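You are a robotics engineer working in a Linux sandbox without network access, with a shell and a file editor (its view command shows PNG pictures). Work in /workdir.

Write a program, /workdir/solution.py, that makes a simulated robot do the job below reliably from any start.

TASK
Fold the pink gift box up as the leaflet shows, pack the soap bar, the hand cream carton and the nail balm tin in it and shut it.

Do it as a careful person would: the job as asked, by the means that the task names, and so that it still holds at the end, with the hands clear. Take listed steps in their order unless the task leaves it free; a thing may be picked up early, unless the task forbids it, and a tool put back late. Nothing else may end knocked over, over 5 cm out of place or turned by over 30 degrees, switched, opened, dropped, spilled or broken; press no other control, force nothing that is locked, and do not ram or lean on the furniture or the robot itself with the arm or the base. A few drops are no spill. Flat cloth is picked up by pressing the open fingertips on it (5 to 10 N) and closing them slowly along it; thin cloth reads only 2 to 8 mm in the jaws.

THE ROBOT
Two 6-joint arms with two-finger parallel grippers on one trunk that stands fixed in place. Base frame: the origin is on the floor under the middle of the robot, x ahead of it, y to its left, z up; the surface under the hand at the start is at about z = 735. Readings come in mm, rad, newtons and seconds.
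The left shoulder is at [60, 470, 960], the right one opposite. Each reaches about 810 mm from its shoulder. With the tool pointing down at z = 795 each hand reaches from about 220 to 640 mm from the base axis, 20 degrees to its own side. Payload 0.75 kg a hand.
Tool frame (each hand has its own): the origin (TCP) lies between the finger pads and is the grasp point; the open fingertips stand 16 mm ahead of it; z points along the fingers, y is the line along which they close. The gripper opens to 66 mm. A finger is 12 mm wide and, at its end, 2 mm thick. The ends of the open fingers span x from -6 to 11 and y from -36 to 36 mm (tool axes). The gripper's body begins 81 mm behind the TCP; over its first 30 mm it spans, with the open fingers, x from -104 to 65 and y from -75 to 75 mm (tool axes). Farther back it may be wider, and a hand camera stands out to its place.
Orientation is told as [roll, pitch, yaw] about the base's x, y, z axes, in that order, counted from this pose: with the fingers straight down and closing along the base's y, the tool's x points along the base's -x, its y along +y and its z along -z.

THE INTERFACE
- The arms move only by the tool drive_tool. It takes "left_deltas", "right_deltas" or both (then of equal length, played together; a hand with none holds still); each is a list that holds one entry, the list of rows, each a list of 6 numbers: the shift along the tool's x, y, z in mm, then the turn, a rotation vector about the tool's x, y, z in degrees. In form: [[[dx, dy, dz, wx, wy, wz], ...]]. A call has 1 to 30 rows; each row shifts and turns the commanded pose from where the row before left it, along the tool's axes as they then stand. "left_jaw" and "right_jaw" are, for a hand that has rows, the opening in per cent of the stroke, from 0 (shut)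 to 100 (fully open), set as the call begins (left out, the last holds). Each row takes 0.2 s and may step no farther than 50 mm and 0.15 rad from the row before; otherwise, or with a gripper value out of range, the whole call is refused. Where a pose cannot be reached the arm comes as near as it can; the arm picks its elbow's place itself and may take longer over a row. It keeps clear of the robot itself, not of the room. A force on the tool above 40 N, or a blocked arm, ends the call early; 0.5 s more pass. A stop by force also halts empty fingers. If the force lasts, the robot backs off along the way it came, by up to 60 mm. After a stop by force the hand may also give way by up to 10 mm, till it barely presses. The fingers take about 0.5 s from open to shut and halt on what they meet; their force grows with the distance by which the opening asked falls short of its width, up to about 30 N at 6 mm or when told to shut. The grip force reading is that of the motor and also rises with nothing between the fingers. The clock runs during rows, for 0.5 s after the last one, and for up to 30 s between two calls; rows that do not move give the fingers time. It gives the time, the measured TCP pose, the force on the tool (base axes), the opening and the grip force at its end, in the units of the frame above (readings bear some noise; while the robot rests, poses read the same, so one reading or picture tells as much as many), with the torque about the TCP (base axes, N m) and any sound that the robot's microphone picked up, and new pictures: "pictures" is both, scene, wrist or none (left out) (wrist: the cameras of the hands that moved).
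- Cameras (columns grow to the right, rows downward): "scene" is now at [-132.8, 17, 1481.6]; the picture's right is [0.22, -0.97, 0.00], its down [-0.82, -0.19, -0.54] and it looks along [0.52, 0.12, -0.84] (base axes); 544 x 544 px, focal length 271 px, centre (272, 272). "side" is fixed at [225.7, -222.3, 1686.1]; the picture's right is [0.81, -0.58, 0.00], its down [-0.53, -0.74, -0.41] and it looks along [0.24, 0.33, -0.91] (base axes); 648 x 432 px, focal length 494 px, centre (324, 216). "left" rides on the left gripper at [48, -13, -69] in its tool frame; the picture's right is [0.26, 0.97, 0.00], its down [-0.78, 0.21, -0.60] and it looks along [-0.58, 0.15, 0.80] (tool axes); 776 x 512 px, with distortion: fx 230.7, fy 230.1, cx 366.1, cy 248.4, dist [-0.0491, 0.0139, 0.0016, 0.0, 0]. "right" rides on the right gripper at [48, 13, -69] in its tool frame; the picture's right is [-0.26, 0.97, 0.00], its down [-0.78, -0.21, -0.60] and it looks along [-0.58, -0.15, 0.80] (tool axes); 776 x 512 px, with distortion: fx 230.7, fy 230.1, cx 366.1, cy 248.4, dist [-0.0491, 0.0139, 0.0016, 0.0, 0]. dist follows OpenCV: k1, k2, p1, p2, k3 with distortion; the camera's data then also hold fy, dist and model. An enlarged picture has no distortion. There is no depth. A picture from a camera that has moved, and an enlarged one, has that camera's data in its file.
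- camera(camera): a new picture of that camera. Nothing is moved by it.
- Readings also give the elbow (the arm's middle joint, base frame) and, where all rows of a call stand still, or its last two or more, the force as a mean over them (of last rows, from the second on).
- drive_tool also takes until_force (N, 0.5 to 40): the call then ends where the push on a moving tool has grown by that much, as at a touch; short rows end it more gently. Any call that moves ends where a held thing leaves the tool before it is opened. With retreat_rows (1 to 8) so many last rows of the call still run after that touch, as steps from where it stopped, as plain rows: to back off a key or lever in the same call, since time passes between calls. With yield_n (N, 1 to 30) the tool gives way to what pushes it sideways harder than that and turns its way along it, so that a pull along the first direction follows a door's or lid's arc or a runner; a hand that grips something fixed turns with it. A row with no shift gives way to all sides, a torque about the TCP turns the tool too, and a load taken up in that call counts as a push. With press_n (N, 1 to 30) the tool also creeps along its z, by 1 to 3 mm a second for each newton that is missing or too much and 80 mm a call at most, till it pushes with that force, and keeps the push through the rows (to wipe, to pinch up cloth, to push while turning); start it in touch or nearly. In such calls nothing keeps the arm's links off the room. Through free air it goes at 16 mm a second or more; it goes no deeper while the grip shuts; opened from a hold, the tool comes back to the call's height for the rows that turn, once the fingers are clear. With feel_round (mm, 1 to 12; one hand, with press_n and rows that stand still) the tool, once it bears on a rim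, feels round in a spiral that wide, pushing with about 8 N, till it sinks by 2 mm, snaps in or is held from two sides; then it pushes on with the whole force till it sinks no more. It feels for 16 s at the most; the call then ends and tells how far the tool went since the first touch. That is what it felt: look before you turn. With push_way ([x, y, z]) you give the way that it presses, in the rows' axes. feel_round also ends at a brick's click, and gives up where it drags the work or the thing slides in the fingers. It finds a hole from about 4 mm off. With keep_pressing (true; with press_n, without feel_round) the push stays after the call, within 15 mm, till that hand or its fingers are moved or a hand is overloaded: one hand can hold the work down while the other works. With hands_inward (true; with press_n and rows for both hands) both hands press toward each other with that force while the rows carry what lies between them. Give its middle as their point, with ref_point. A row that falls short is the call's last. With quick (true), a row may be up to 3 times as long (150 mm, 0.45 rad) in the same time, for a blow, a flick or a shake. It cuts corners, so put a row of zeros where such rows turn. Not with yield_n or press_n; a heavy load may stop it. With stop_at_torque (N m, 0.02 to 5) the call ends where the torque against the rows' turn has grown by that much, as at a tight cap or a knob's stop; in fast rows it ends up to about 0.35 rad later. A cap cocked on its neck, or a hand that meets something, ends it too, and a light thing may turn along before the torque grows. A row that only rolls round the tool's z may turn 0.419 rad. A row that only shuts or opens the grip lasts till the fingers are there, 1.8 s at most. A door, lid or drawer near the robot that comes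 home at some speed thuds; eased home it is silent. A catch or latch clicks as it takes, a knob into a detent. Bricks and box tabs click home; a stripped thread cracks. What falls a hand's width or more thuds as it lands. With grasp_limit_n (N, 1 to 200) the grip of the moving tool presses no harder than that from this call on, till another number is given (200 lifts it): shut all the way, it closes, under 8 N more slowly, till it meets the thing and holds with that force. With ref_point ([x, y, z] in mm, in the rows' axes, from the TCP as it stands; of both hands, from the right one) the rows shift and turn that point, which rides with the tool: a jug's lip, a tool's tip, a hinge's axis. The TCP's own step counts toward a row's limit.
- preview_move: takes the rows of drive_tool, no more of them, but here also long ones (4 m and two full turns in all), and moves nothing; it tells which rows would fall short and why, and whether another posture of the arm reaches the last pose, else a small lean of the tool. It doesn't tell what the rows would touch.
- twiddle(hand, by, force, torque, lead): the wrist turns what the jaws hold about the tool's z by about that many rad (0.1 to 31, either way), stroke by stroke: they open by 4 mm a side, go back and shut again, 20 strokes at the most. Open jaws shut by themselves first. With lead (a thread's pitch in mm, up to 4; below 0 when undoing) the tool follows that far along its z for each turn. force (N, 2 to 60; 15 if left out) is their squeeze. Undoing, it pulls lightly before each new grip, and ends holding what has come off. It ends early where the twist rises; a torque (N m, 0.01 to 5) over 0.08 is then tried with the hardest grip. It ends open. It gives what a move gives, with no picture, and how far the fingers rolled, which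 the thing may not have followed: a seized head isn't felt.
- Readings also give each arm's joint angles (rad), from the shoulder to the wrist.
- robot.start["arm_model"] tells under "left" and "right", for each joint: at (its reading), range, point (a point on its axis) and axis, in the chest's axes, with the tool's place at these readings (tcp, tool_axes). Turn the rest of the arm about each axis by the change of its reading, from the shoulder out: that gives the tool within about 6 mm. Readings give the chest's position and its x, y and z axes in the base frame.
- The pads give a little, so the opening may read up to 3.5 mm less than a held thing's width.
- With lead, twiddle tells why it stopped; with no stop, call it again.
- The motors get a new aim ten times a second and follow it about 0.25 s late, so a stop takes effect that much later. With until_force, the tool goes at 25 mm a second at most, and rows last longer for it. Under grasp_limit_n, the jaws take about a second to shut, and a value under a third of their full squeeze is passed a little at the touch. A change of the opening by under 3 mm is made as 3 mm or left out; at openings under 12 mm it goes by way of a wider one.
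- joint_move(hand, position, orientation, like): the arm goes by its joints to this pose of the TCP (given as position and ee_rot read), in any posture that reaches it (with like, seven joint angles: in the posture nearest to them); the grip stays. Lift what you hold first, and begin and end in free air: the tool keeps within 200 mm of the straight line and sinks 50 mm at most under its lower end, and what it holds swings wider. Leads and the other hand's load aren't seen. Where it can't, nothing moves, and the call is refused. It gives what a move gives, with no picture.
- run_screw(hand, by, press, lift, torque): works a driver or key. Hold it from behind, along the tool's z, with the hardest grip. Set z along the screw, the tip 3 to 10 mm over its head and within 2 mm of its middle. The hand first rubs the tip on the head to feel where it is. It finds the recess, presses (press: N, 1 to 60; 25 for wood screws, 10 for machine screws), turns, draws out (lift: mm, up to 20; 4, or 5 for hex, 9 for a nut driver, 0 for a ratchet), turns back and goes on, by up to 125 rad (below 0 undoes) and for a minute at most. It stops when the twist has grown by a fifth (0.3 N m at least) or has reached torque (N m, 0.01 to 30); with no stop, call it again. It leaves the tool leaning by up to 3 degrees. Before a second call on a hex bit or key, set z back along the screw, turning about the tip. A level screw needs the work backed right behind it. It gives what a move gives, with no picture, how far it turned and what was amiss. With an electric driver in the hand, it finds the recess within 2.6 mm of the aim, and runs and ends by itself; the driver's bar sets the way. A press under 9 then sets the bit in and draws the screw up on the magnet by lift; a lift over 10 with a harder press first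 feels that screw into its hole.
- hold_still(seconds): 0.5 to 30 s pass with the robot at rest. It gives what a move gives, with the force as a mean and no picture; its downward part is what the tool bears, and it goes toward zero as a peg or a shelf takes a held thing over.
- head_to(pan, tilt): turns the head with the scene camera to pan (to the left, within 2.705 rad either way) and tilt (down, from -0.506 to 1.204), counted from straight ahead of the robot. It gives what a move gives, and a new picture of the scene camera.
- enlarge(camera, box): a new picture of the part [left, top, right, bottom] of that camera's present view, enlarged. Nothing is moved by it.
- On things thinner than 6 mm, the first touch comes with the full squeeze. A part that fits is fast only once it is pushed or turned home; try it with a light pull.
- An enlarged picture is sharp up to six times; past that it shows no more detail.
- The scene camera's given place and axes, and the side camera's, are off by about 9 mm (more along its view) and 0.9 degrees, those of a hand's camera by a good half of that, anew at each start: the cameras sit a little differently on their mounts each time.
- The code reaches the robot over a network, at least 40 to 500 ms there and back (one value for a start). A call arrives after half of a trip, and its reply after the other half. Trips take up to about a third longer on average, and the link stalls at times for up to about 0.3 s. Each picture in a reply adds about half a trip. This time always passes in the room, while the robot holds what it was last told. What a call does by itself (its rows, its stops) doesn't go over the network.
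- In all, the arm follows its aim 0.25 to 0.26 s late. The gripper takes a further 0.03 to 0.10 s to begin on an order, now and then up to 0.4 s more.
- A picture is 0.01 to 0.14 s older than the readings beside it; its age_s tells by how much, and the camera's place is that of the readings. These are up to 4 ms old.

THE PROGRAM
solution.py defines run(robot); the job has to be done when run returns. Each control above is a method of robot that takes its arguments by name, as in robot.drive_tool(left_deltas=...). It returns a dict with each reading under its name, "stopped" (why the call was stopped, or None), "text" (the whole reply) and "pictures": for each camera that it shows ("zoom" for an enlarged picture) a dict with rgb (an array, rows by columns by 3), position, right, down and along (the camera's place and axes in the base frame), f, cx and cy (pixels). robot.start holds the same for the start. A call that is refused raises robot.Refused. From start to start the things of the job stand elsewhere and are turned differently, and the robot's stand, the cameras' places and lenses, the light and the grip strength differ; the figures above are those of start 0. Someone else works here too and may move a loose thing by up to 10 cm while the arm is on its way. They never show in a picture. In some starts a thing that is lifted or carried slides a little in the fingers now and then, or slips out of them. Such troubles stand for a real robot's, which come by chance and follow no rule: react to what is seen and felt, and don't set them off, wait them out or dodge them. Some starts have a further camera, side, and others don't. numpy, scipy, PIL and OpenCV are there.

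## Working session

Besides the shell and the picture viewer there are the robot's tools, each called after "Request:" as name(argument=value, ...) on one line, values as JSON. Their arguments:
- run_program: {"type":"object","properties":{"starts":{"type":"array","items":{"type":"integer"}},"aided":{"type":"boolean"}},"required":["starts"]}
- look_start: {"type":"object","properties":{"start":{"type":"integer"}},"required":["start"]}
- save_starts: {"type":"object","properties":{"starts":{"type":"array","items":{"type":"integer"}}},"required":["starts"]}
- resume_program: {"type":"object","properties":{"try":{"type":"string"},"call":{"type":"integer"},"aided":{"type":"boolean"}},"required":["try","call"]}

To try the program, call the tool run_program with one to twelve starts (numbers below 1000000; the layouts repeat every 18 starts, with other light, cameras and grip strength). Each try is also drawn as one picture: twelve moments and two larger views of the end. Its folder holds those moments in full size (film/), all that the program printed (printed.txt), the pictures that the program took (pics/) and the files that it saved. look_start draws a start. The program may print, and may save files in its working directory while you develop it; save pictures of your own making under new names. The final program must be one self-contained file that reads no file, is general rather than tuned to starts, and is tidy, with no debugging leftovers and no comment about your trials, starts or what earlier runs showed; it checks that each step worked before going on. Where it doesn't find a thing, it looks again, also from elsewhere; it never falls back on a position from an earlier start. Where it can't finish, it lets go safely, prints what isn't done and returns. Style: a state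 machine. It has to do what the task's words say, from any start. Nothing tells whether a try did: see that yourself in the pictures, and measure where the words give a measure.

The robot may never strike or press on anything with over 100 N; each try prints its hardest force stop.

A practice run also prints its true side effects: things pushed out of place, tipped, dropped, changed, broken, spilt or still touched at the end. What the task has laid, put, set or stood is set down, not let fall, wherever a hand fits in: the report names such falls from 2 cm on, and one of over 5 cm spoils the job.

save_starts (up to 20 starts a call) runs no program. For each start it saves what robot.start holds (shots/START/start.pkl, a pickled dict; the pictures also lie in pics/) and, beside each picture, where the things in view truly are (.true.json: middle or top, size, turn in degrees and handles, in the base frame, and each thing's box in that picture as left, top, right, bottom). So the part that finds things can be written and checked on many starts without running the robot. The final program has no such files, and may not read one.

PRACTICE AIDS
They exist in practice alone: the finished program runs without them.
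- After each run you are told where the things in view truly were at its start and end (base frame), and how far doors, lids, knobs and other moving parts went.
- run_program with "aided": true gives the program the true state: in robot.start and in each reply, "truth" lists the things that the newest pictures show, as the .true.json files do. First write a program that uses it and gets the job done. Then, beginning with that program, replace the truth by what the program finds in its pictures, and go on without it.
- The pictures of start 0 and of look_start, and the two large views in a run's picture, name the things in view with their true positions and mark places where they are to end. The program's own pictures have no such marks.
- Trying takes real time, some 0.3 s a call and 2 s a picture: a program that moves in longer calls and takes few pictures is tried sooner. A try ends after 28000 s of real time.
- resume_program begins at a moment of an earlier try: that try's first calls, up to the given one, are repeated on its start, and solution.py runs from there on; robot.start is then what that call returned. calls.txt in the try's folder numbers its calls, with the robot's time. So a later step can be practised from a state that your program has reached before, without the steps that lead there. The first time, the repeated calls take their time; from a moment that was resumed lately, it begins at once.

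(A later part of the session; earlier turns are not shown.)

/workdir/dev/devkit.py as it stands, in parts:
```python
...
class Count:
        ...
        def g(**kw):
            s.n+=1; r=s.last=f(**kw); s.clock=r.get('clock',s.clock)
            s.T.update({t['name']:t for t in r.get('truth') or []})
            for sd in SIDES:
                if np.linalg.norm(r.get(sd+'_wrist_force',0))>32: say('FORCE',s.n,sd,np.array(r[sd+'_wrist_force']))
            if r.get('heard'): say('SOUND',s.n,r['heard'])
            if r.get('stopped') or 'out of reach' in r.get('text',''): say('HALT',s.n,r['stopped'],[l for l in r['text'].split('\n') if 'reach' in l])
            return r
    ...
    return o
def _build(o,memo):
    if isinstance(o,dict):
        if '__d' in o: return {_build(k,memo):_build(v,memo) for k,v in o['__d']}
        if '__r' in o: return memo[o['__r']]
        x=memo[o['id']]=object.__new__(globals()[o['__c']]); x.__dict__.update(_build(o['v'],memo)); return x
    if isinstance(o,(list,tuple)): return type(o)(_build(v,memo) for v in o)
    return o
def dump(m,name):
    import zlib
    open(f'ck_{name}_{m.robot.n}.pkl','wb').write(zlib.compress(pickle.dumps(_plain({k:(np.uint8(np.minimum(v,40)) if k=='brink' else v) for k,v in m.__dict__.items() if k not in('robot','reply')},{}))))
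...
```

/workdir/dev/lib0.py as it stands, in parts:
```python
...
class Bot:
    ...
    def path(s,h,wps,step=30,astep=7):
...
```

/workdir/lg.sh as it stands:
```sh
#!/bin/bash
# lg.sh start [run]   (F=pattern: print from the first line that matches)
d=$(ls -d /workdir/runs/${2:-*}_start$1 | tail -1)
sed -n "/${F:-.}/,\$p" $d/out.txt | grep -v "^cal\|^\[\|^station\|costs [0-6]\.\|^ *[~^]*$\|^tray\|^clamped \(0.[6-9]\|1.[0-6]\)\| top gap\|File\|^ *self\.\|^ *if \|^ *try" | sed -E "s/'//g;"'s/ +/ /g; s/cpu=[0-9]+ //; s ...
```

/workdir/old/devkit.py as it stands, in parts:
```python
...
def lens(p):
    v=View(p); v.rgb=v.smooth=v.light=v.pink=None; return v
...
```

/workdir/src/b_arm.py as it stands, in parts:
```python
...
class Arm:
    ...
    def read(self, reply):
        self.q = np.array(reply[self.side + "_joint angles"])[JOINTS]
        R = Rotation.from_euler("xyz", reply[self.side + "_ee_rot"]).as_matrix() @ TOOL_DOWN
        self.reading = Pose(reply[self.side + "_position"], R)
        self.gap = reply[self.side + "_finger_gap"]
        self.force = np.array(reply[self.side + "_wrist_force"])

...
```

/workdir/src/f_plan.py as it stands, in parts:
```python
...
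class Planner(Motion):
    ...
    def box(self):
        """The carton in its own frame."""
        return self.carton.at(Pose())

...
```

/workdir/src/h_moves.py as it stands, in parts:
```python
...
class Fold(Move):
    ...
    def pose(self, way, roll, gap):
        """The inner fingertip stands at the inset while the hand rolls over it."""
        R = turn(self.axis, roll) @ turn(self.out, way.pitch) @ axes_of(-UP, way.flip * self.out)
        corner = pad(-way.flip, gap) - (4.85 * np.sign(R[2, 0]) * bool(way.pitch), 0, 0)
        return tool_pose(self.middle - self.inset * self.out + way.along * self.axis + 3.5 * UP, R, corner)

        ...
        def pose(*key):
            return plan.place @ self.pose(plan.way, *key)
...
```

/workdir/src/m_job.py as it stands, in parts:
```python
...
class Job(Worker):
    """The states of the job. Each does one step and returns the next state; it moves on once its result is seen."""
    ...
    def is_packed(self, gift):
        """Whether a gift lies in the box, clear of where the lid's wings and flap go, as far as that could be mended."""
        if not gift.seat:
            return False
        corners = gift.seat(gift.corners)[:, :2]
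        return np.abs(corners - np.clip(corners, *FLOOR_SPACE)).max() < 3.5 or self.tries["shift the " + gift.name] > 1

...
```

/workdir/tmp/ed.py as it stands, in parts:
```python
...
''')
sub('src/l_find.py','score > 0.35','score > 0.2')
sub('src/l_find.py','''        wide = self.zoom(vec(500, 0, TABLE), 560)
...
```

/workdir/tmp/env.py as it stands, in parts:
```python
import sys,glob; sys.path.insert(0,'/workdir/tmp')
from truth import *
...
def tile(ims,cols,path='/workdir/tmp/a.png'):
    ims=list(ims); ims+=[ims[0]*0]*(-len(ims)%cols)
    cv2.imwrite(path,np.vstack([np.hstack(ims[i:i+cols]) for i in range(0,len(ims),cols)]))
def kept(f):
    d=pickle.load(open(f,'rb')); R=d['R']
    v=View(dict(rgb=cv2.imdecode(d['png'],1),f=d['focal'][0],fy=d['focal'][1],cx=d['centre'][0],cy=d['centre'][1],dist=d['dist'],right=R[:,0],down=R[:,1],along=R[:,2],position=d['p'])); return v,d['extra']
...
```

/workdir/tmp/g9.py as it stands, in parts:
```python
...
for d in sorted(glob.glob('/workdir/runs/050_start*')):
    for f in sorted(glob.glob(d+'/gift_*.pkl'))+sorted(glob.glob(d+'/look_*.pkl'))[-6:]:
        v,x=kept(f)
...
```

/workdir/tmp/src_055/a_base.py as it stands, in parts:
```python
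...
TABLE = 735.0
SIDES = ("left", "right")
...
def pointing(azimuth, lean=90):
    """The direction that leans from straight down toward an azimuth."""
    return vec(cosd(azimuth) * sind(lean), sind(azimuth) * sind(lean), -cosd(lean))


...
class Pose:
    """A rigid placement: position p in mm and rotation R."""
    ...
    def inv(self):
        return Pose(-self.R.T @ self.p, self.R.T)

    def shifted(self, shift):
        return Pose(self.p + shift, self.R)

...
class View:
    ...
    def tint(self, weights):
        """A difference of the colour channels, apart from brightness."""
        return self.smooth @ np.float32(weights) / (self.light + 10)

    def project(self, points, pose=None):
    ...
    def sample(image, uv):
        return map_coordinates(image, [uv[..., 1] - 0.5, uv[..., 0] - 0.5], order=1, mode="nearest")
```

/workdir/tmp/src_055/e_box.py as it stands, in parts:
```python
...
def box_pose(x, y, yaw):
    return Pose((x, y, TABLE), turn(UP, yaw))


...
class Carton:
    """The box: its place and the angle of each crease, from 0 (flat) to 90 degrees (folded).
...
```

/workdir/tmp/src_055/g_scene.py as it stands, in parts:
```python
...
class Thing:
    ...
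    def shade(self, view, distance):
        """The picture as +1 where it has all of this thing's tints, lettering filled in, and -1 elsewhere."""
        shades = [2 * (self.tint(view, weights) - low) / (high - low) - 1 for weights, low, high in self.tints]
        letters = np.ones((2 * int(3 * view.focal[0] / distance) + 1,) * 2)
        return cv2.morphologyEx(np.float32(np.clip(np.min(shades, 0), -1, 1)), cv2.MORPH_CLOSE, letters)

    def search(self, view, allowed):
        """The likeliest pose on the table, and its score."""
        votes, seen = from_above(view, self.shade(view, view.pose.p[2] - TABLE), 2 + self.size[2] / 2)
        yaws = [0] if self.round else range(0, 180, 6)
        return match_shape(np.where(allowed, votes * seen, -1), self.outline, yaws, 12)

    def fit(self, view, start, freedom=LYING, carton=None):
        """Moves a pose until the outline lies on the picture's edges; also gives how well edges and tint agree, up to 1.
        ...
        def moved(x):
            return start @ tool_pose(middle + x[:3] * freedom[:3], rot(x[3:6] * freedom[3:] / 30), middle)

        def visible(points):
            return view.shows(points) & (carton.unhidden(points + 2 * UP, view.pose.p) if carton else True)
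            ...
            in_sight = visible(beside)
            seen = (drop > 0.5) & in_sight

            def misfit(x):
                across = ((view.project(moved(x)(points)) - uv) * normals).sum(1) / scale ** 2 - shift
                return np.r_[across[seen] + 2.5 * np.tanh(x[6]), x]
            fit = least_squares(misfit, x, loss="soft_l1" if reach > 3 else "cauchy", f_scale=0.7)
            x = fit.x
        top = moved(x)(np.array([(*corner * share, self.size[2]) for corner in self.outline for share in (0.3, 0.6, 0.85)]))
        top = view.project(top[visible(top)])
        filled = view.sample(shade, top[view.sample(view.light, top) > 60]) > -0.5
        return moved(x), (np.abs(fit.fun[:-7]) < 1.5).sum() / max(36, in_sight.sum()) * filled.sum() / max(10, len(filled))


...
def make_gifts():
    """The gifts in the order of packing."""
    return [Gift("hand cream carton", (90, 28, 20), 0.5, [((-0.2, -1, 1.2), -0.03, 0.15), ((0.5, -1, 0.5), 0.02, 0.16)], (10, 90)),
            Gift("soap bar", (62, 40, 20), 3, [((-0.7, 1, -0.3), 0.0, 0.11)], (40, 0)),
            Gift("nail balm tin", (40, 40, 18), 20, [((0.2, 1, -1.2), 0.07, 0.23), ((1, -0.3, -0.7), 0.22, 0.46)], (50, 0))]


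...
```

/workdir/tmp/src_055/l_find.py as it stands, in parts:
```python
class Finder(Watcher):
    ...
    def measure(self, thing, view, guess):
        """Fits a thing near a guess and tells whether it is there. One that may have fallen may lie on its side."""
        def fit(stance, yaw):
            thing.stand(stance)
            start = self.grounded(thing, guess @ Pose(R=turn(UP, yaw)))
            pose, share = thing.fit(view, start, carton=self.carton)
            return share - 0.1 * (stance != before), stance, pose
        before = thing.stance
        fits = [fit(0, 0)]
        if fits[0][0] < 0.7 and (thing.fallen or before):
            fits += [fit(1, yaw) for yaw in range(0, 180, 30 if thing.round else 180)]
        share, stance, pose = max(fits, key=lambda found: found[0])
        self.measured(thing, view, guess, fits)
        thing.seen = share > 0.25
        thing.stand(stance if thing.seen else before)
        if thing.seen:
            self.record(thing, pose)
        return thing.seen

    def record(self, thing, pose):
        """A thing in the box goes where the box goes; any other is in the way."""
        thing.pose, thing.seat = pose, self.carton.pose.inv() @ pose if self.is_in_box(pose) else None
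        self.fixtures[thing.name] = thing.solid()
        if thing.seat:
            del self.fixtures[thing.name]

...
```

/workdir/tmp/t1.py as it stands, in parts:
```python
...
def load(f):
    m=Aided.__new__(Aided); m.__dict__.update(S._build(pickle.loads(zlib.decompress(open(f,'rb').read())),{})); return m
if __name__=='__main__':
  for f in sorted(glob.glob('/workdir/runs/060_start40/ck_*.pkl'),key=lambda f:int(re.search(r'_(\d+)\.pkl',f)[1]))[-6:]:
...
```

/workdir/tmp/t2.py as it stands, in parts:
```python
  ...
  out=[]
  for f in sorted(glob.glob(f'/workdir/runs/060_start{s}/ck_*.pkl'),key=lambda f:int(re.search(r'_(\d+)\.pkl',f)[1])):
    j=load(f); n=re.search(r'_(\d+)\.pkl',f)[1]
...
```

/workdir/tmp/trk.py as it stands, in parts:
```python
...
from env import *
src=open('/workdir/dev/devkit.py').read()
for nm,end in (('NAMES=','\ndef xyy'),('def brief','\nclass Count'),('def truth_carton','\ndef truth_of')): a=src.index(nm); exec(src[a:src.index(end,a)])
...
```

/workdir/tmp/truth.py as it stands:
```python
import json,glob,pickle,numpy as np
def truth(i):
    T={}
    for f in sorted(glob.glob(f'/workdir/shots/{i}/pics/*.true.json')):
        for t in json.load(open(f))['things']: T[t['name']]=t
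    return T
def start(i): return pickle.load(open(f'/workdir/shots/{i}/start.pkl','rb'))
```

```bash
cd /workdir && cat tmp/trk.py | head -30; cat > tmp/h1.py <<'E'
import sys; sys.path.insert(0,'/workdir/tmp')
from env import *
import zlib,re,os
def ckload(f):
    ns={}; src=open('/workdir/dev/devkit.py').read(); exec(src[src.index('def _build'):src.index('def dump')],globals())
    m=Job.__new__(Job); m.__dict__.update(_build(pickle.loads(zlib.decompress(open(f,'rb').read())),{})); return m
def cks(d): return sorted(glob.glob(d+'/ck_*.pkl'),key=lambda f:int(re.search(r'_(\d+)\.pkl',f)[1]))
if __name__=='__main__':
  ims=[]
  for s,n in ((69,927),(61,787),(61,812),(66,1005),(66,967),(41,804)):
    d=f'/workdir/runs/066_start{s}'; f=min(glob.glob(d+'/gift_*.pkl'),key=lambda f:abs(int(f[-8:-4])-n)); v,e=kept(f); j=ckload(cks(d)[-1])
    side='left' if (s,n) in((61,812),(66,1005)) else 'right'
    v.grey=j.arms[side].lens.grey; g=[g for g in make_gifts() if g.name==e['name_']][0]; guess=Pose(*e['guess'])
    sh=g.shade(v,np.linalg.norm(guess.p-v.pose.p)); c=v.project(guess((0,0,g.size[2]))+np.array([(a,b,0) for a in(-10,10) for b in(-10,10)]))
    print(f[-25:],np.round(v.grey,2).tolist(),[np.round(v.sample(g.tint(v,w),c),2).tolist() for w,_,_ in g.tints],v.rgb[int(c[0,1]),int(c[0,0])])
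    ims.append(cv2.resize(np.vstack([v.rgb[...,::-1],np.uint8(np.dstack([sh*127+128]*3))]),(210,280),interpolation=cv2.INTER_AREA))
  tile(ims,6)
E
python3 tmp/h1.py;  F="pack the hand" W=170 ./lg.sh 41 066 | grep -v "picks" | head -14; F="set the box up" W=170 ./lg.sh 53 066 | tail -n +3| head -40 | tail -26 | cut -c1-130
```

```text
import sys,time; sys.path.insert(0,'/workdir/tmp')
from env import *
src=open('/workdir/dev/devkit.py').read()
for nm,end in (('NAMES=','\ndef xyy'),('def brief','\nclass Count'),('def truth_carton','\ndef truth_of')): a=src.index(nm); exec(src[a:src.index(end,a)])
def draw(t,c,im=None,col=(255,0,0)):
    im=t.view.rgb[...,::-1].copy() if im is None else im; e,f=t.features(c); l=t.support(e,f,t.sharp)[0][0]
    for p,s in zip(t.view.project(e[:,0]),l): cv2.circle(im,tuple(np.int32((p-.5)*16)),12,(0,160,0) if s>.35 else col,-1,cv2.LINE_AA,4)
    return im
def load_shot(f):
    v,x=kept(f); old=Carton(box_pose(*x['box'][0]),x['box'][1]); M=Pose(*x['M']); T=x.get('TT',x['T'])
    tr=truth_carton(T,old.at(M.inv()@old.pose)); tr=tr.at(M@tr.pose)
    return Tracker(v,x['balls']),old,tr,[NAMES[n] for n in T if n in NAMES],x
066_start69/gift_0927.pkl [1.05, 1.01, 0.95] [[0.05000000074505806, 0.019999999552965164, 0.09000000357627869, -0.009999999776482582], [0.15000000596046448, 0.07999999821186066, 0.25999999046325684, 0.009999999776482582]] [234 195 181]
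066_start61/gift_0787.pkl [1.0, 1.02, 0.98] [[0.30000001192092896, 0.18000000715255737, 0.10000000149011612, 0.009999999776482582], [0.3199999928474426, 0.3499999940395355, 0.2800000011920929, 0.05000000074505806]] [250 216 156]
066_start61/gift_0812.pkl [1.02, 1.02, 0.96] [[-0.009999999776482582, 0.12999999523162842, 0.36000001430511475, 0.07999999821186066], [0.03999999910593033, 0.38999998569488525, 0.8399999737739563, 0.27000001072883606]] [255 242 233]
066_start66/gift_1005.pkl [1.09, 1.0, 0.91] [[0.07999999821186066, -0.03999999910593033, 0.38999998569488525, 0.11999999731779099], [0.3100000023841858, -0.029999999329447746, 0.5199999809265137, 0.3499999940395355]] [252 170 151]
066_start66/gift_0967.pkl [1.09, 1.0, 0.91] [[0.7799999713897705, 0.2199999988079071, 0.30000001192092896, 0.18000000715255737], [0.75, 0.5400000214576721, 0.6700000166893005, 0.4399999976158142]] [224 154  57]
066_start41/gift_0804.pkl [1.01, 1.02, 0.97] [[0.2199999988079071, 0.07999999821186066, -0.05000000074505806, 0.27000001072883606], [0.28999999165534973, 0.20000000298023224, 0.05000000074505806, 0.33000001311302185]] [218 149 192]
 802 pack hand cream carton right 0.8 [10 2 11] [0 0.3]
 hand hand 0.99 moved [0 0.2 0] err [1.7 0.6 0] -0.1 0
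 gripped gap 8.8 F [2.2 0.9 14.3]
TROUBLE 809 hand cream carton isnt between jaws
 -> [0.7 0 0.2] 0.77 | err [0.6 1.7 0.3] 
 scene hand 1.00 err [1.5 -0.1 0] 0.3 0
 815 pack hand cream carton right 0.3 [10 2 11] [0 0.3]
 hand hand 1.00 moved [0.4 0.6 0] err [1.3 0.6 0] 0.3 0
 gripped gap 27.0 F [0.4 -0.9 0]
 hand hand 0.53 in box [11.2 4.5 90] moved [-0.9 0.2 -0] err [1 -0.1 1.5] 0.2 9
 seated gap 27.2 F [1.2 -1.6 5.6]
 -> [-1.1 0.7 -0.2] 0.77 | err [0.3 1.4 0.1] 
 scene hand 0.90 in box [11.5 3.3 89.8] err [2.3 0.9 -0.5] -0.3 0
 838 pack soap bar right 1.9 [-40 2 11] [-0.4 0]
 scene hand 1.00 in box [7.3 8.1 -89.6] err [1.8 0.2 -0.5] 0.5 0
picks [1.7 right 24 inf]
 840 pack soap bar right 3.2 [-42 2 11] [-0.4 0]
 hand soap 1.00 moved [2.9 -1.4 0] err [2.5 1.6 0] -0.4 0
 gripped gap 40.6 F [1 -2.8 0.7]
 hand soap 0.76 in box [-38.1 0.6 0.5] moved [0.8 0.6 0] err [2.5 1.6 -2.4] -0.3 5
 seated gap 39.8 F [3.2 -4 2.5]
 -> [0.1 0 0] 0.75 | err [0.4 1 0] 
search tray [548 -90 72] 0.22
 scene hand 0.95 in box [7.3 8.1 -89.7] err [1.8 0.2 -0.5] 0.5 0
 scene soap 0.25 in box [-40.9 9.5 -0.3] err [11.5 3.3 -0.5] -0.2 0
 scene soap 0.30 in box [-40.9 -1.8 -179.8] err [0.4 0.5 -0.5] 0.4 0
picks [0.1 right -8 12.3 left -48]
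 865 pack nail balm tin right 0.1 [50 2 11] [-0.1 0]
 hand nail 0.79 moved [0.9 0.6 0] err [1.7 1.2 0] 0 0
 gripped gap 38.6 F [0.5 -1.5 0.3]
 hover 433 0.68 [-0.1 -0 0] err [0 1.2 0.1]
 hand nail 0.59 in box [51.1 -0.5 -179.7] moved [1.7 0.3 0] err [1.2 1.9 -2.8] 0 1
 seated gap 38.6 F [1.1 -0.8 1.7]
 -> [-0 -0 -0] 0.74 | err [0.4 1 0] 
search tray [184 -250 120] 0.15
 scene tray 0.61
 scene hand 0.95 in box [7.4 8.2 -89.5] err [1.9 0.1 -0.5] 0.6 0
 scene soap 0.28 in box [-40.9 -1.8 -179.9] err [0.4 0.5 -0.5] 0.2 0
 scene nail 0.75 in box [53.5 0.6 176.3] err [2.8 0.5 -0.5] 0 0
shut lid costs inf
```

View /workdir/tmp/a.png

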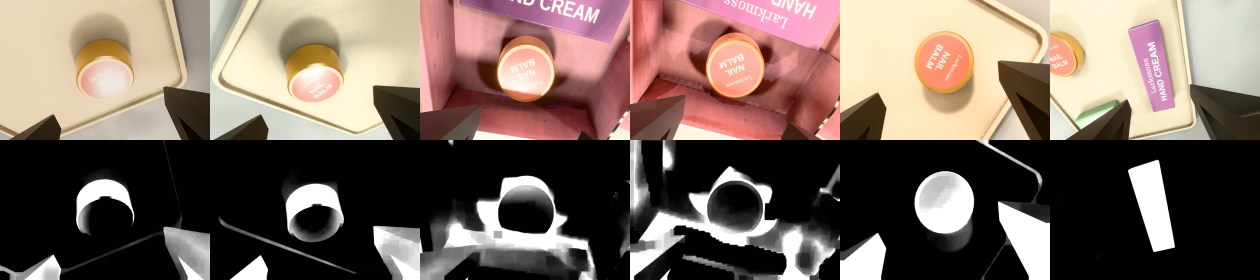

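```bash
cd /workdir && F="shut the lid costs" W=130 ./lg.sh 53 066 | head -28; cat > tmp/h2.py <<'E'
from h1 import *
for f in sorted(glob.glob('/workdir/runs/066_start41/gift_08[01]*.pkl')):
    v,e=kept(f); print(f[-8:],e['name_'],e['T'].get('hand cream carton',{}).get('centre'),e['T'].get('hand cream carton',{}).get('yaw'))
for f in cks('/workdir/runs/066_start41'):
    if '_802' in f or '_815' in f: j=ckload(f); print(j.arms['right'].droop)
E
cd tmp; python3 h2.py; grep -B3 -A1 "^ *802 " ../runs/066_start41/out.txt | cut -c1-200;  grep -B3 "^ *815 " ../runs/066_start41/out.txt | cut -c1-200; sed -n 800,812p ../runs/066_start41/calls.txt | tr '\n' ';'
```

```text
shut lid costs inf
 889 move box left 0.0 [-86 0 37] [0 0]
 -> [0.7 -0.5 -0.7] 0.84 rw=96 | err [0.1 1.6 -0.4] 
search tray [740 562 36] 0.17
 scene tray 0.67
search hand cream carton [404 90 42] 0.35
 scene hand 0.34 in box [9.1 13.3 -89.5] err [7.7 3.6 -0.5] -0.1 0
search soap bar [392 82 42] 0.28
 scene soap 0.10 in box [-38.1 5.4 -180] err [8.6 3.1 -0.5] -0.6 0
 scene soap 0.00 in box [77.7 -3.4 86.7] err [84.6 -84.7 -0.5] 86.1 0
 scene nail 0.06 in box [54.2 1 175.8] err [4.1 0.1 -0.5] 0 0
 scene nail 0.11 err [-93 -371.5 -2] 0 0
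 hand soap 0.76 in box [-41.2 -1 -179.5] moved [2.9 1.1 1.5] err [1.8 0.8 -0.5] -0.1 0
 hand nail 0.54 in box [53.1 -0.5 37.2] moved [-3.4 -0.6 1.5] err [2.3 -0.2 -0.5] 0 0
picks [inf inf []]
TROUBLE 915 no hand reaches hand cream carton
 -> [0 -0.4 0.1] 0.82 | err [0.1 1.2 -0.2] 
search tray [740 562 36] 0.16
 scene tray 0.62
search hand cream carton [404 90 42] 0.34
 scene hand 0.28 in box [9.1 14.8 -89.6] err [8.4 4.4 -0.5] -0.1 0
search soap bar [392 82 42] 0.28
 scene soap 0.12 in box [-37.8 5.7 179.8] err [8.6 2.8 -0.5] -0.7 0
 scene soap 0.00 in box [77.7 -3.3 86.6] err [84.6 -84.7 -0.5] 86.1 0
 scene nail 0.06 in box [54.1 1.3 37.5] err [4.1 0.2 -0.5] 0 0
 scene nail 0.11 err [-92.9 -371.6 -2] 0 0
 hand soap 0.81 in box [-40.9 -1 -179.1] moved [-3.1 1.3 1.5] err [1.7 0.2 -0.5] 0.4 0
 hand nail 0.65 in box [52.8 0.2 35.4] moved [-3.3 -0.1 1.5] err [2.4 0.3 -0.5] 0 0
0804.pkl hand cream carton [470.0, -223.0, 749.0] -126.0
0815.pkl hand cream carton [487.0, -237.0, 749.0] -128.0
0817.pkl hand cream carton [487.0, -237.0, 749.0] -128.0
[ 1.1  1.   2.1 -0.  -0.   0. ]
[ 1.1  1.   2.1 -0.  -0.   0. ]
  -> moved [ 0.2  1.7 -0.1] 0.80 lbe=86 | err [-0.4  1.5 -0.1] 
picks [(0.0, ('right', 0)), (inf, [])]
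pack the hand cream carton costs 0.8
   802 t=1911 cpu=99 pack the hand cream carton right 0.8 {} [10  2 11] [0.  0.3]
     hand hand 0.99 moved [0.  0.2 0. ] err [1.7 0.6 0. ] -0.1 0
     scene hand 1.00 err [ 1.5 -0.1  0. ] 0.3 0
picks [(0.1, ('right', -8)), (inf, [])]
pack the hand cream carton costs 0.3
   815 t=1948 cpu=102 pack the hand cream carton right 0.3 {} [10  2 11] [0.  0.3]
800 1911.5 s drive_tool;801 1912.0 s enlarge;802 1914.0 s enlarge;803 1921.3 s drive_tool;804 1921.7 s enlarge;805 1924.5 s drive_tool;806 1926.0 s drive_tool;807 1927.6 s drive_tool;808 1929.8 s drive_tool;809 1937.6 s drive_tool;810 1940.3 s drive_tool;811 1943.4 s drive_tool;812 1948.4 s drive_tool;
```

```bash
cd /workdir/tmp && cat > h3.py <<'E'
from h1 import *
import sys,pickle
from multiprocessing import Pool
def work(d):
    out=[]; c=cks(d)
    if not c: return out
    j=ckload(c[-1]); rng=np.random.default_rng(1)
    if not hasattr(j.head,'grey'): return out
    for f in sorted(glob.glob(d+'/gift_*.pkl')):
        v,e=kept(f); name=e['name_']; T=e['T'].get(name)
        if name=='tray' or not T or e['laden'] or T['tilt']>10: continue
        hand=v.size[0]>600
        if hand: side=min(range(2),key=lambda i:np.linalg.norm(e['balls'][i][9]-v.pose.p)); v.grey=j.arms[SIDES[side]].lens.grey
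        else: v.grey=j.head.grey
        g=[g for g in make_gifts() if g.name==name][0]; guess=Pose(*e['guess']); M=Pose(*e['M']); box=Carton(box_pose(*e['box'][0]),e['box'][1])
        tp=M(T['centre']); inbox=(np.abs(box.pose.inv()(tp)[:2])<(86,60)).all(); guess=Pose(np.r_[guess.p[:2],TABLE+(1.5 if inbox else 4)],guess.R)
        for k in range(2):
            st=guess if k==0 else guess.shifted(np.r_[pointing(rng.uniform(0,360))[:2]*(g.size[0]/2+22),0])
            p,sh=g.fit(v,st,carton=box); out.append((f[14:],name[:4],hand,bool(inbox),np.linalg.norm((st.p-tp)[:2])>16,sh,np.linalg.norm((p.p-tp)[:2])))
    return out
if __name__=='__main__':
    R=sum(Pool(2).map(work,sorted(glob.glob('/workdir/runs/05[0-9]_start*')+glob.glob('/workdir/runs/06[06]_start*'))),[])
    for key in sorted({r[1:4] for r in R}):
        P=np.array([r[5:] for r in R if r[1:4]==key and not r[4]]); N=np.array([r[5] for r in R if r[1:4]==key and r[4] and r[6]>12])
        if len(P): print(key,len(P),'share',np.round(np.percentile(P[:,0],[0,10,50]),2).tolist(),'err',np.percentile(P[:,1],[50,90,100]),'err if>.6 %.1f'%P[P[:,0]>.6,1].max(initial=0),'neg',np.round(np.sort(N)[-3:],2).tolist())
    pickle.dump(R,open('h3.pkl','wb'))
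E
time python3 h3.py
python3 - <<'E'
import sys,os
os.chdir('/workdir');sys.path.insert(0,'dev'); from sub import sub
sub('src/g_scene.py','''        top = moved(x)(np.array([(*corner * share, self.size[2]) for corner in self.outline for share in (0.3, 0.6, 0.85)]))
        top = view.project(top[visible(top)])
        filled = view.sample(shade, top[view.sample(view.light, top) > 60]) > -0.5
        return moved(x), (np.abs(fit.fun[:-7]) < 1.5).sum() / max(36, in_sight.sum()) * filled.sum() / max(10, len(filled))
''','''        within = moved(x)(np.vstack([middle + share * (points - middle) for share in (0.55, 0.7, 0.85)]))
        within = view.project(within[visible(within)])
        filled = view.sample(shade, within[view.sample(view.light, within) > 60]) > -0.5
        edged = (np.abs(fit.fun[:-7]) < 1.5).sum() / max(36, in_sight.sum())
        return moved(x), edged * min(1, filled.sum() / max(30, 0.7 * len(filled)))
''')
E
python3 h3.py
```

```text
('hand', False, False) 17 share [0.22, 0.22, 0.25] err [ 8.5  9.7 10.3] err if>.6 3.1 neg [0.0, 0.02, 0.18]
('hand', False, True) 112 share [0.22, 0.51, 0.8] err [2.4 4.1 9.7] err if>.6 4.9 neg [0.24, 0.25, 0.27]
('hand', True, False) 24 share [0.62, 0.91, 1.0] err [2.6 4.6 5.6] err if>.6 5.6 neg [0.28, 0.31, 0.55]
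('nail', False, False) 4 share [1.0, 1.0, 1.0] err [2.3 2.4 2.4] err if>.6 2.4 neg [0.0, 0.0, 0.01]
('nail', False, True) 49 share [0.06, 0.29, 0.62] err [2.7 3.7 4.5] err if>.6 3.9 neg [0.21, 0.24, 0.28]
('nail', True, False) 25 share [0.06, 0.34, 0.89] err [3.  5.7 6.5] err if>.6 6.2 neg [0.03, 0.04, 0.05]
('nail', True, True) 6 share [0.12, 0.12, 0.46] err [2.4 3.  3.1] err if>.6 2.5 neg [0.0, 0.02, 0.11]
('soap', False, True) 79 share [0.1, 0.28, 0.64] err [ 2.2  5.8 15.5] err if>.6 6.8 neg [0.09, 0.11, 0.27]
('soap', True, False) 23 share [0.41, 0.7, 1.0] err [2.4 5.9 6.6] err if>.6 6.6 neg [0.01, 0.01, 0.02]
('soap', True, True) 5 share [0.76, 0.77, 0.8] err [1.9 3.  3.7] err if>.6 3.7 neg [0.0, 0.0, 0.0]
('hand', False, False) 17 share [0.29, 0.3, 0.34] err [ 8.5  9.7 10.3] err if>.6 3.1 neg [0.0, 0.02, 0.31]
('hand', False, True) 112 share [0.22, 0.58, 0.81] err [2.4 4.1 9.7] err if>.6 4.9 neg [0.42, 0.43, 0.5]
('hand', True, False) 24 share [0.82, 0.98, 1.0] err [2.6 4.6 5.6] err if>.6 5.6 neg [0.29, 0.31, 0.45]
('nail', False, False) 4 share [1.0, 1.0, 1.0] err [2.3 2.4 2.4] err if>.6 2.4 neg [0.0, 0.0, 0.01]
('nail', False, True) 49 share [0.29, 0.37, 0.65] err [2.7 3.7 4.5] err if>.6 3.9 neg [0.24, 0.3, 0.33]
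('nail', True, False) 25 share [0.45, 0.71, 0.92] err [3.  5.7 6.5] err if>.6 6.5 neg [0.05, 0.06, 0.07]
('nail', True, True) 6 share [0.22, 0.25, 0.46] err [2.4 3.  3.1] err if>.6 2.5 neg [0.0, 0.05, 0.11]
('soap', False, True) 79 share [0.2, 0.38, 0.64] err [ 2.2  5.8 15.5] err if>.6 6.8 neg [0.13, 0.14, 0.31]
('soap', True, False) 23 share [0.8, 0.92, 1.0] err [2.4 5.9 6.6] err if>.6 6.6 neg [0.02, 0.02, 0.05]
('soap', True, True) 5 share [0.76, 0.77, 0.8] err [1.9 3.  3.7] err if>.6 3.7 neg [0.0, 0.0, 0.0]
real	0m11.948s
user	0m20.959s
sys	0m0.433s
```

```bash
cd /workdir/tmp && python3 - <<'E'
import sys,os
os.chdir('/workdir');sys.path.insert(0,'dev'); from sub import sub
sub('src/l_find.py','''            self.record(thing, pose)
        return''','''            self.record(thing, guess if thing.seat and share < 0.6 else pose)  # the walls may hide too much of it to tell
        return''')
sub('src/m_job.py','.max() < 3.5 or self.tries','.max() < 5.5 or self.tries')
E
ls ../runs/066_start67/pics | grep png | head -32 | tr '\n' ' '; cat > h4.py <<'E'
from h1 import *
fs=sorted(glob.glob('/workdir/runs/066_start67/pics/*_zoom.png'))
tile([cv2.resize(cv2.imread(f),(300,198),interpolation=cv2.INTER_AREA) for f in fs[1:3]+fs[13:19]],4)
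E
python3 h4.py
```

```text
000_left.png 000_right.png 000_scene.png 000_side.png 004_scene.png 005_zoom.png 008_zoom.png 009_zoom.png 012_zoom.png 013_zoom.png 016_zoom.png 017_zoom.png 020_zoom.png 021_zoom.png 024_zoom.png 025_zoom.png 027_zoom.png 029_zoom.png 034_zoom.png 035_zoom.png 037_zoom.png 039_zoom.png 042_zoom.png 043_zoom.png 046_zoom.png 047_zoom.png 049_zoom.png 050_zoom.png 053_zoom.png 054_zoom.png 057_scene.png 058_zoom.png 
```

View /workdir/tmp/a.png

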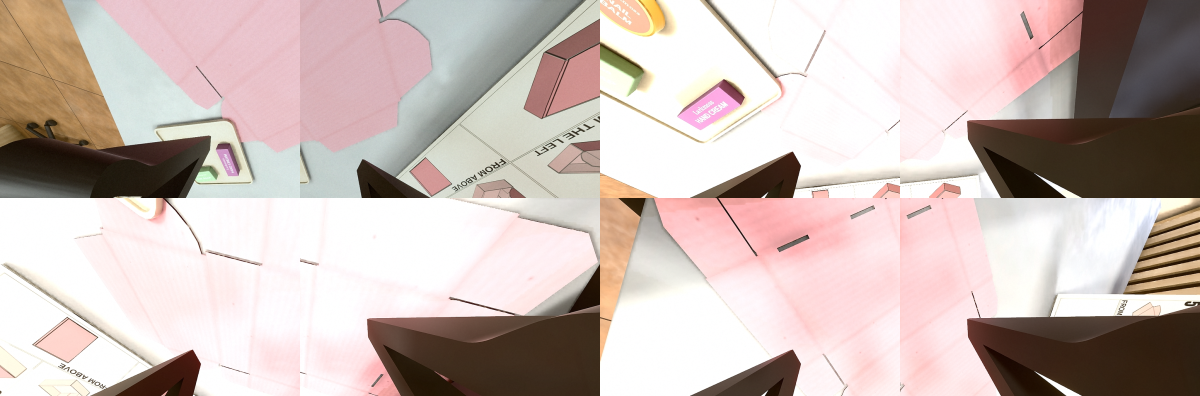

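```bash
cd /workdir/tmp && cat > h4.py <<'E'
from h1 import *
import json
for d in sorted(glob.glob('/workdir/runs/06[06]_start*')):
    fs=sorted(glob.glob(d+'/pics/0[0-4]*_zoom.png')); fs=[f for f in fs if json.load(open(f[:-3]+'json'))['position'][2]<1300]
    ims=[cv2.imread(f) for f in fs]; sat=[int(100*(im[...,2]>=253).mean()) for im in ims]; st=[cv2.imread(d+f'/pics/000_{s}.png') for s in SIDES]
    print(d[-2:],'start mean',[int(i.mean()) for i in st],'L mean',int(np.mean([i.mean() for i in ims[:12]])),'sat',int(np.mean(sat[:12])),'R',int(np.mean([i.mean() for i in ims[12:]])),sat[12:])
d='/workdir/runs/066_start67'; fs=sorted(glob.glob(d+'/pics/*_zoom.png'))
print([(f[-12:-9],int(cv2.imread(f).mean())) for f in fs[:52]])
tile([cv2.resize(cv2.imread(f),(300,198),interpolation=cv2.INTER_AREA) for f in [d+'/pics/000_left.png',d+'/pics/000_right.png']+fs[19:25]],4)
E
python3 h4.py
```

```text
36 start mean [146, 160] L mean 157 sat 0 R 175 [0, 11, 20, 57, 42, 0, 4, 55, 2, 0]
37 start mean [138, 165] L mean 169 sat 0 R 177 [0, 0, 62, 69, 4, 18, 20, 0]
39 start mean [156, 160] L mean 172 sat 9 R 183 [36, 6, 49, 60, 60, 41, 3, 75, 48, 49]
40 start mean [139, 144] L mean 172 sat 8 R 173 [54, 0, 1, 0, 0, 0, 0, 0, 59]
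43 start mean [134, 159] L mean 161 sat 0 R 170 [8, 0, 0, 0, 0, 0, 0, 0, 0]
44 start mean [130, 158] L mean 149 sat 0 R 184 [42, 16, 55, 33, 0, 0, 0, 0, 19]
46 start mean [112, 157] L mean 146 sat 0 R 174 [0, 20, 50, 59, 0, 8, 0, 0]
49 start mean [158, 140] L mean 177 sat 36 R 158 [0, 6, 0, 0, 0, 0, 0, 0, 0]
51 start mean [175, 135] L mean 180 sat 28 R 143 [0, 0, 0, 0, 0, 0, 0, 0, 0, 0]
52 start mean [144, 148] L mean 173 sat 9 R 164 [41, 25, 56, 29, 21, 1, 27, 40]
56 start mean [161, 155] L mean 179 sat 34 R 175 [0, 0, 0, 1, 0, 30, 0, 0, 14, 0]
60 start mean [159, 134] L mean 166 sat 7 R 163 [23, 0, 0, 0, 0, 6, 0, 55]
41 start mean [159, 162] L mean 170 sat 1 R 171 [0, 0, 0, 0, 0, 0, 14, 0]
47 start mean [160, 137] L mean 175 sat 9 R 157 [0, 0, 0, 0, 0, 0, 0, 0, 0, 0]
50 start mean [140, 143] L mean 178 sat 18 R 182 [20, 30, 66, 42, 72, 23, 73, 59, 84, 24]
53 start mean [161, 156] L mean 177 sat 24 R 174 [0, 29, 6, 57, 47, 0, 22, 63]
55 start mean [158, 141] L mean 173 sat 4 R 170 [20, 17, 57, 0, 49, 0, 0, 0]
58 start mean [163, 158] L mean 187 sat 28 R 171 [0, 0, 49, 0, 0, 0, 26, 0, 0, 39]
61 start mean [157, 155] L mean 175 sat 19 R 161 [0, 0, 42, 0, 2, 8, 0, 17]
62 start mean [171, 127] L mean 192 sat 39 R 161 [37, 0, 0, 0, 0, 0, 0, 0, 0, 19]
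63 start mean [145, 146] L mean 182 sat 19 R 201 [79, 35, 75, 62, 61, 73, 70, 78]
66 start mean [149, 157] L mean 172 sat 13 R 170 [50, 28, 75, 47, 35, 26, 32, 54]
67 start mean [157, 174] L mean 168 sat 0 R 203 [85, 34, 89, 60, 77, 40, 80, 67, 84]
69 start mean [168, 144] L mean 181 sat 39 R 160 [0, 0, 0, 0, 0, 0, 0, 0, 2]
[('005', 179), ('008', 161), ('009', 181), ('012', 159), ('013', 178), ('016', 157), ('017', 180), ('020', 119), ('021', 189), ('024', 176), ('025', 180), ('027', 147), ('029', 187), ('034', 234), ('035', 131), ('037', 237), ('039', 183), ('042', 221), ('043', 169), ('046', 226), ('047', 195), ('049', 232), ('050', 153), ('053', 223), ('054', 160), ('058', 179), ('061', 164), ('062', 199), ('064', 158), ('066', 194), ('069', 178), ('070', 174), ('073', 117), ('074', 186), ('076', 168), ('077', 179), ('080', 144), ('081', 190), ('085', 229), ('086', 137), ('088', 235), ('089', 179), ('092', 231), ('093', 175), ('095', 227), ('096', 193), ('099', 232), ('100', 153), ('102', 229), ('103', 141), ('107', 179), ('109', 149)]
```

View /workdir/tmp/a.png

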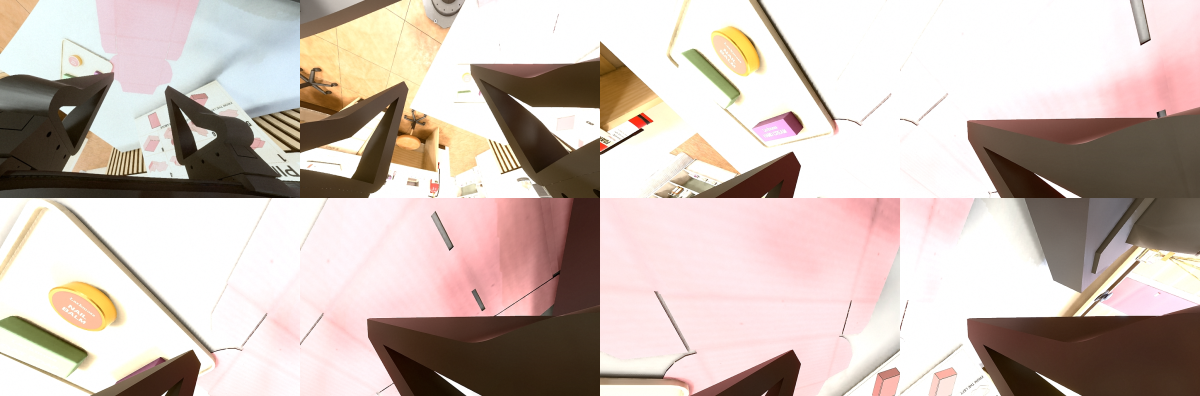

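```bash
cd /workdir && ls && wc -l src/* && ls runs | tail -30 && cat mk.sh && cat dev/e1.py
```

```text
__pycache__
dev
dry.sh
drysum.py
final.py
lg.sh
mk.sh
old
ov.sh
pics
runs
sheet.py
shots
solution.py
src
start0
tmp
   161 src/a_base.py
   142 src/b_arm.py
   111 src/c_motion.py
    53 src/d_finger.py
   143 src/e_box.py
   281 src/f_plan.py
   208 src/g_scene.py
   493 src/h_moves.py
   105 src/i_pack.py
   180 src/j_track.py
   142 src/k_watch.py
    84 src/l_find.py
   257 src/m_job.py
  2360 total
060_start44
060_start46
060_start49
060_start51
060_start52
060_start56
060_start60
061_start43
061_start44
061_start49
061_start56
062_start43
062_start44
062_start49
062_start56
063_start40
064_start40
065_start40
066_start41
066_start47
066_start50
066_start53
066_start55
066_start58
066_start61
066_start62
066_start63
066_start66
066_start67
066_start69
#!/bin/bash
# mk.sh experiment.py [checkpoint.pkl]
cat src/[a-z]_*.py dev/devkit.py $1 > solution.py
if [ -n "$2" ]; then python3 -c "
import base64,sys,re
f='$2'; n=re.search(r'_(\d+)\.pkl',f).group(1)
print('CK=',base64.b64encode(open(f,'rb').read())); print('CKN=',n); print(f,'call',n,file=sys.stderr)" >> solution.py; fi
python3 -m py_compile solution.py
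def run(robot):
    j=Aided(Count(robot))
    try: drive(j,j.survey)
    except Exception: say(traceback.format_exc()[-900:])
```

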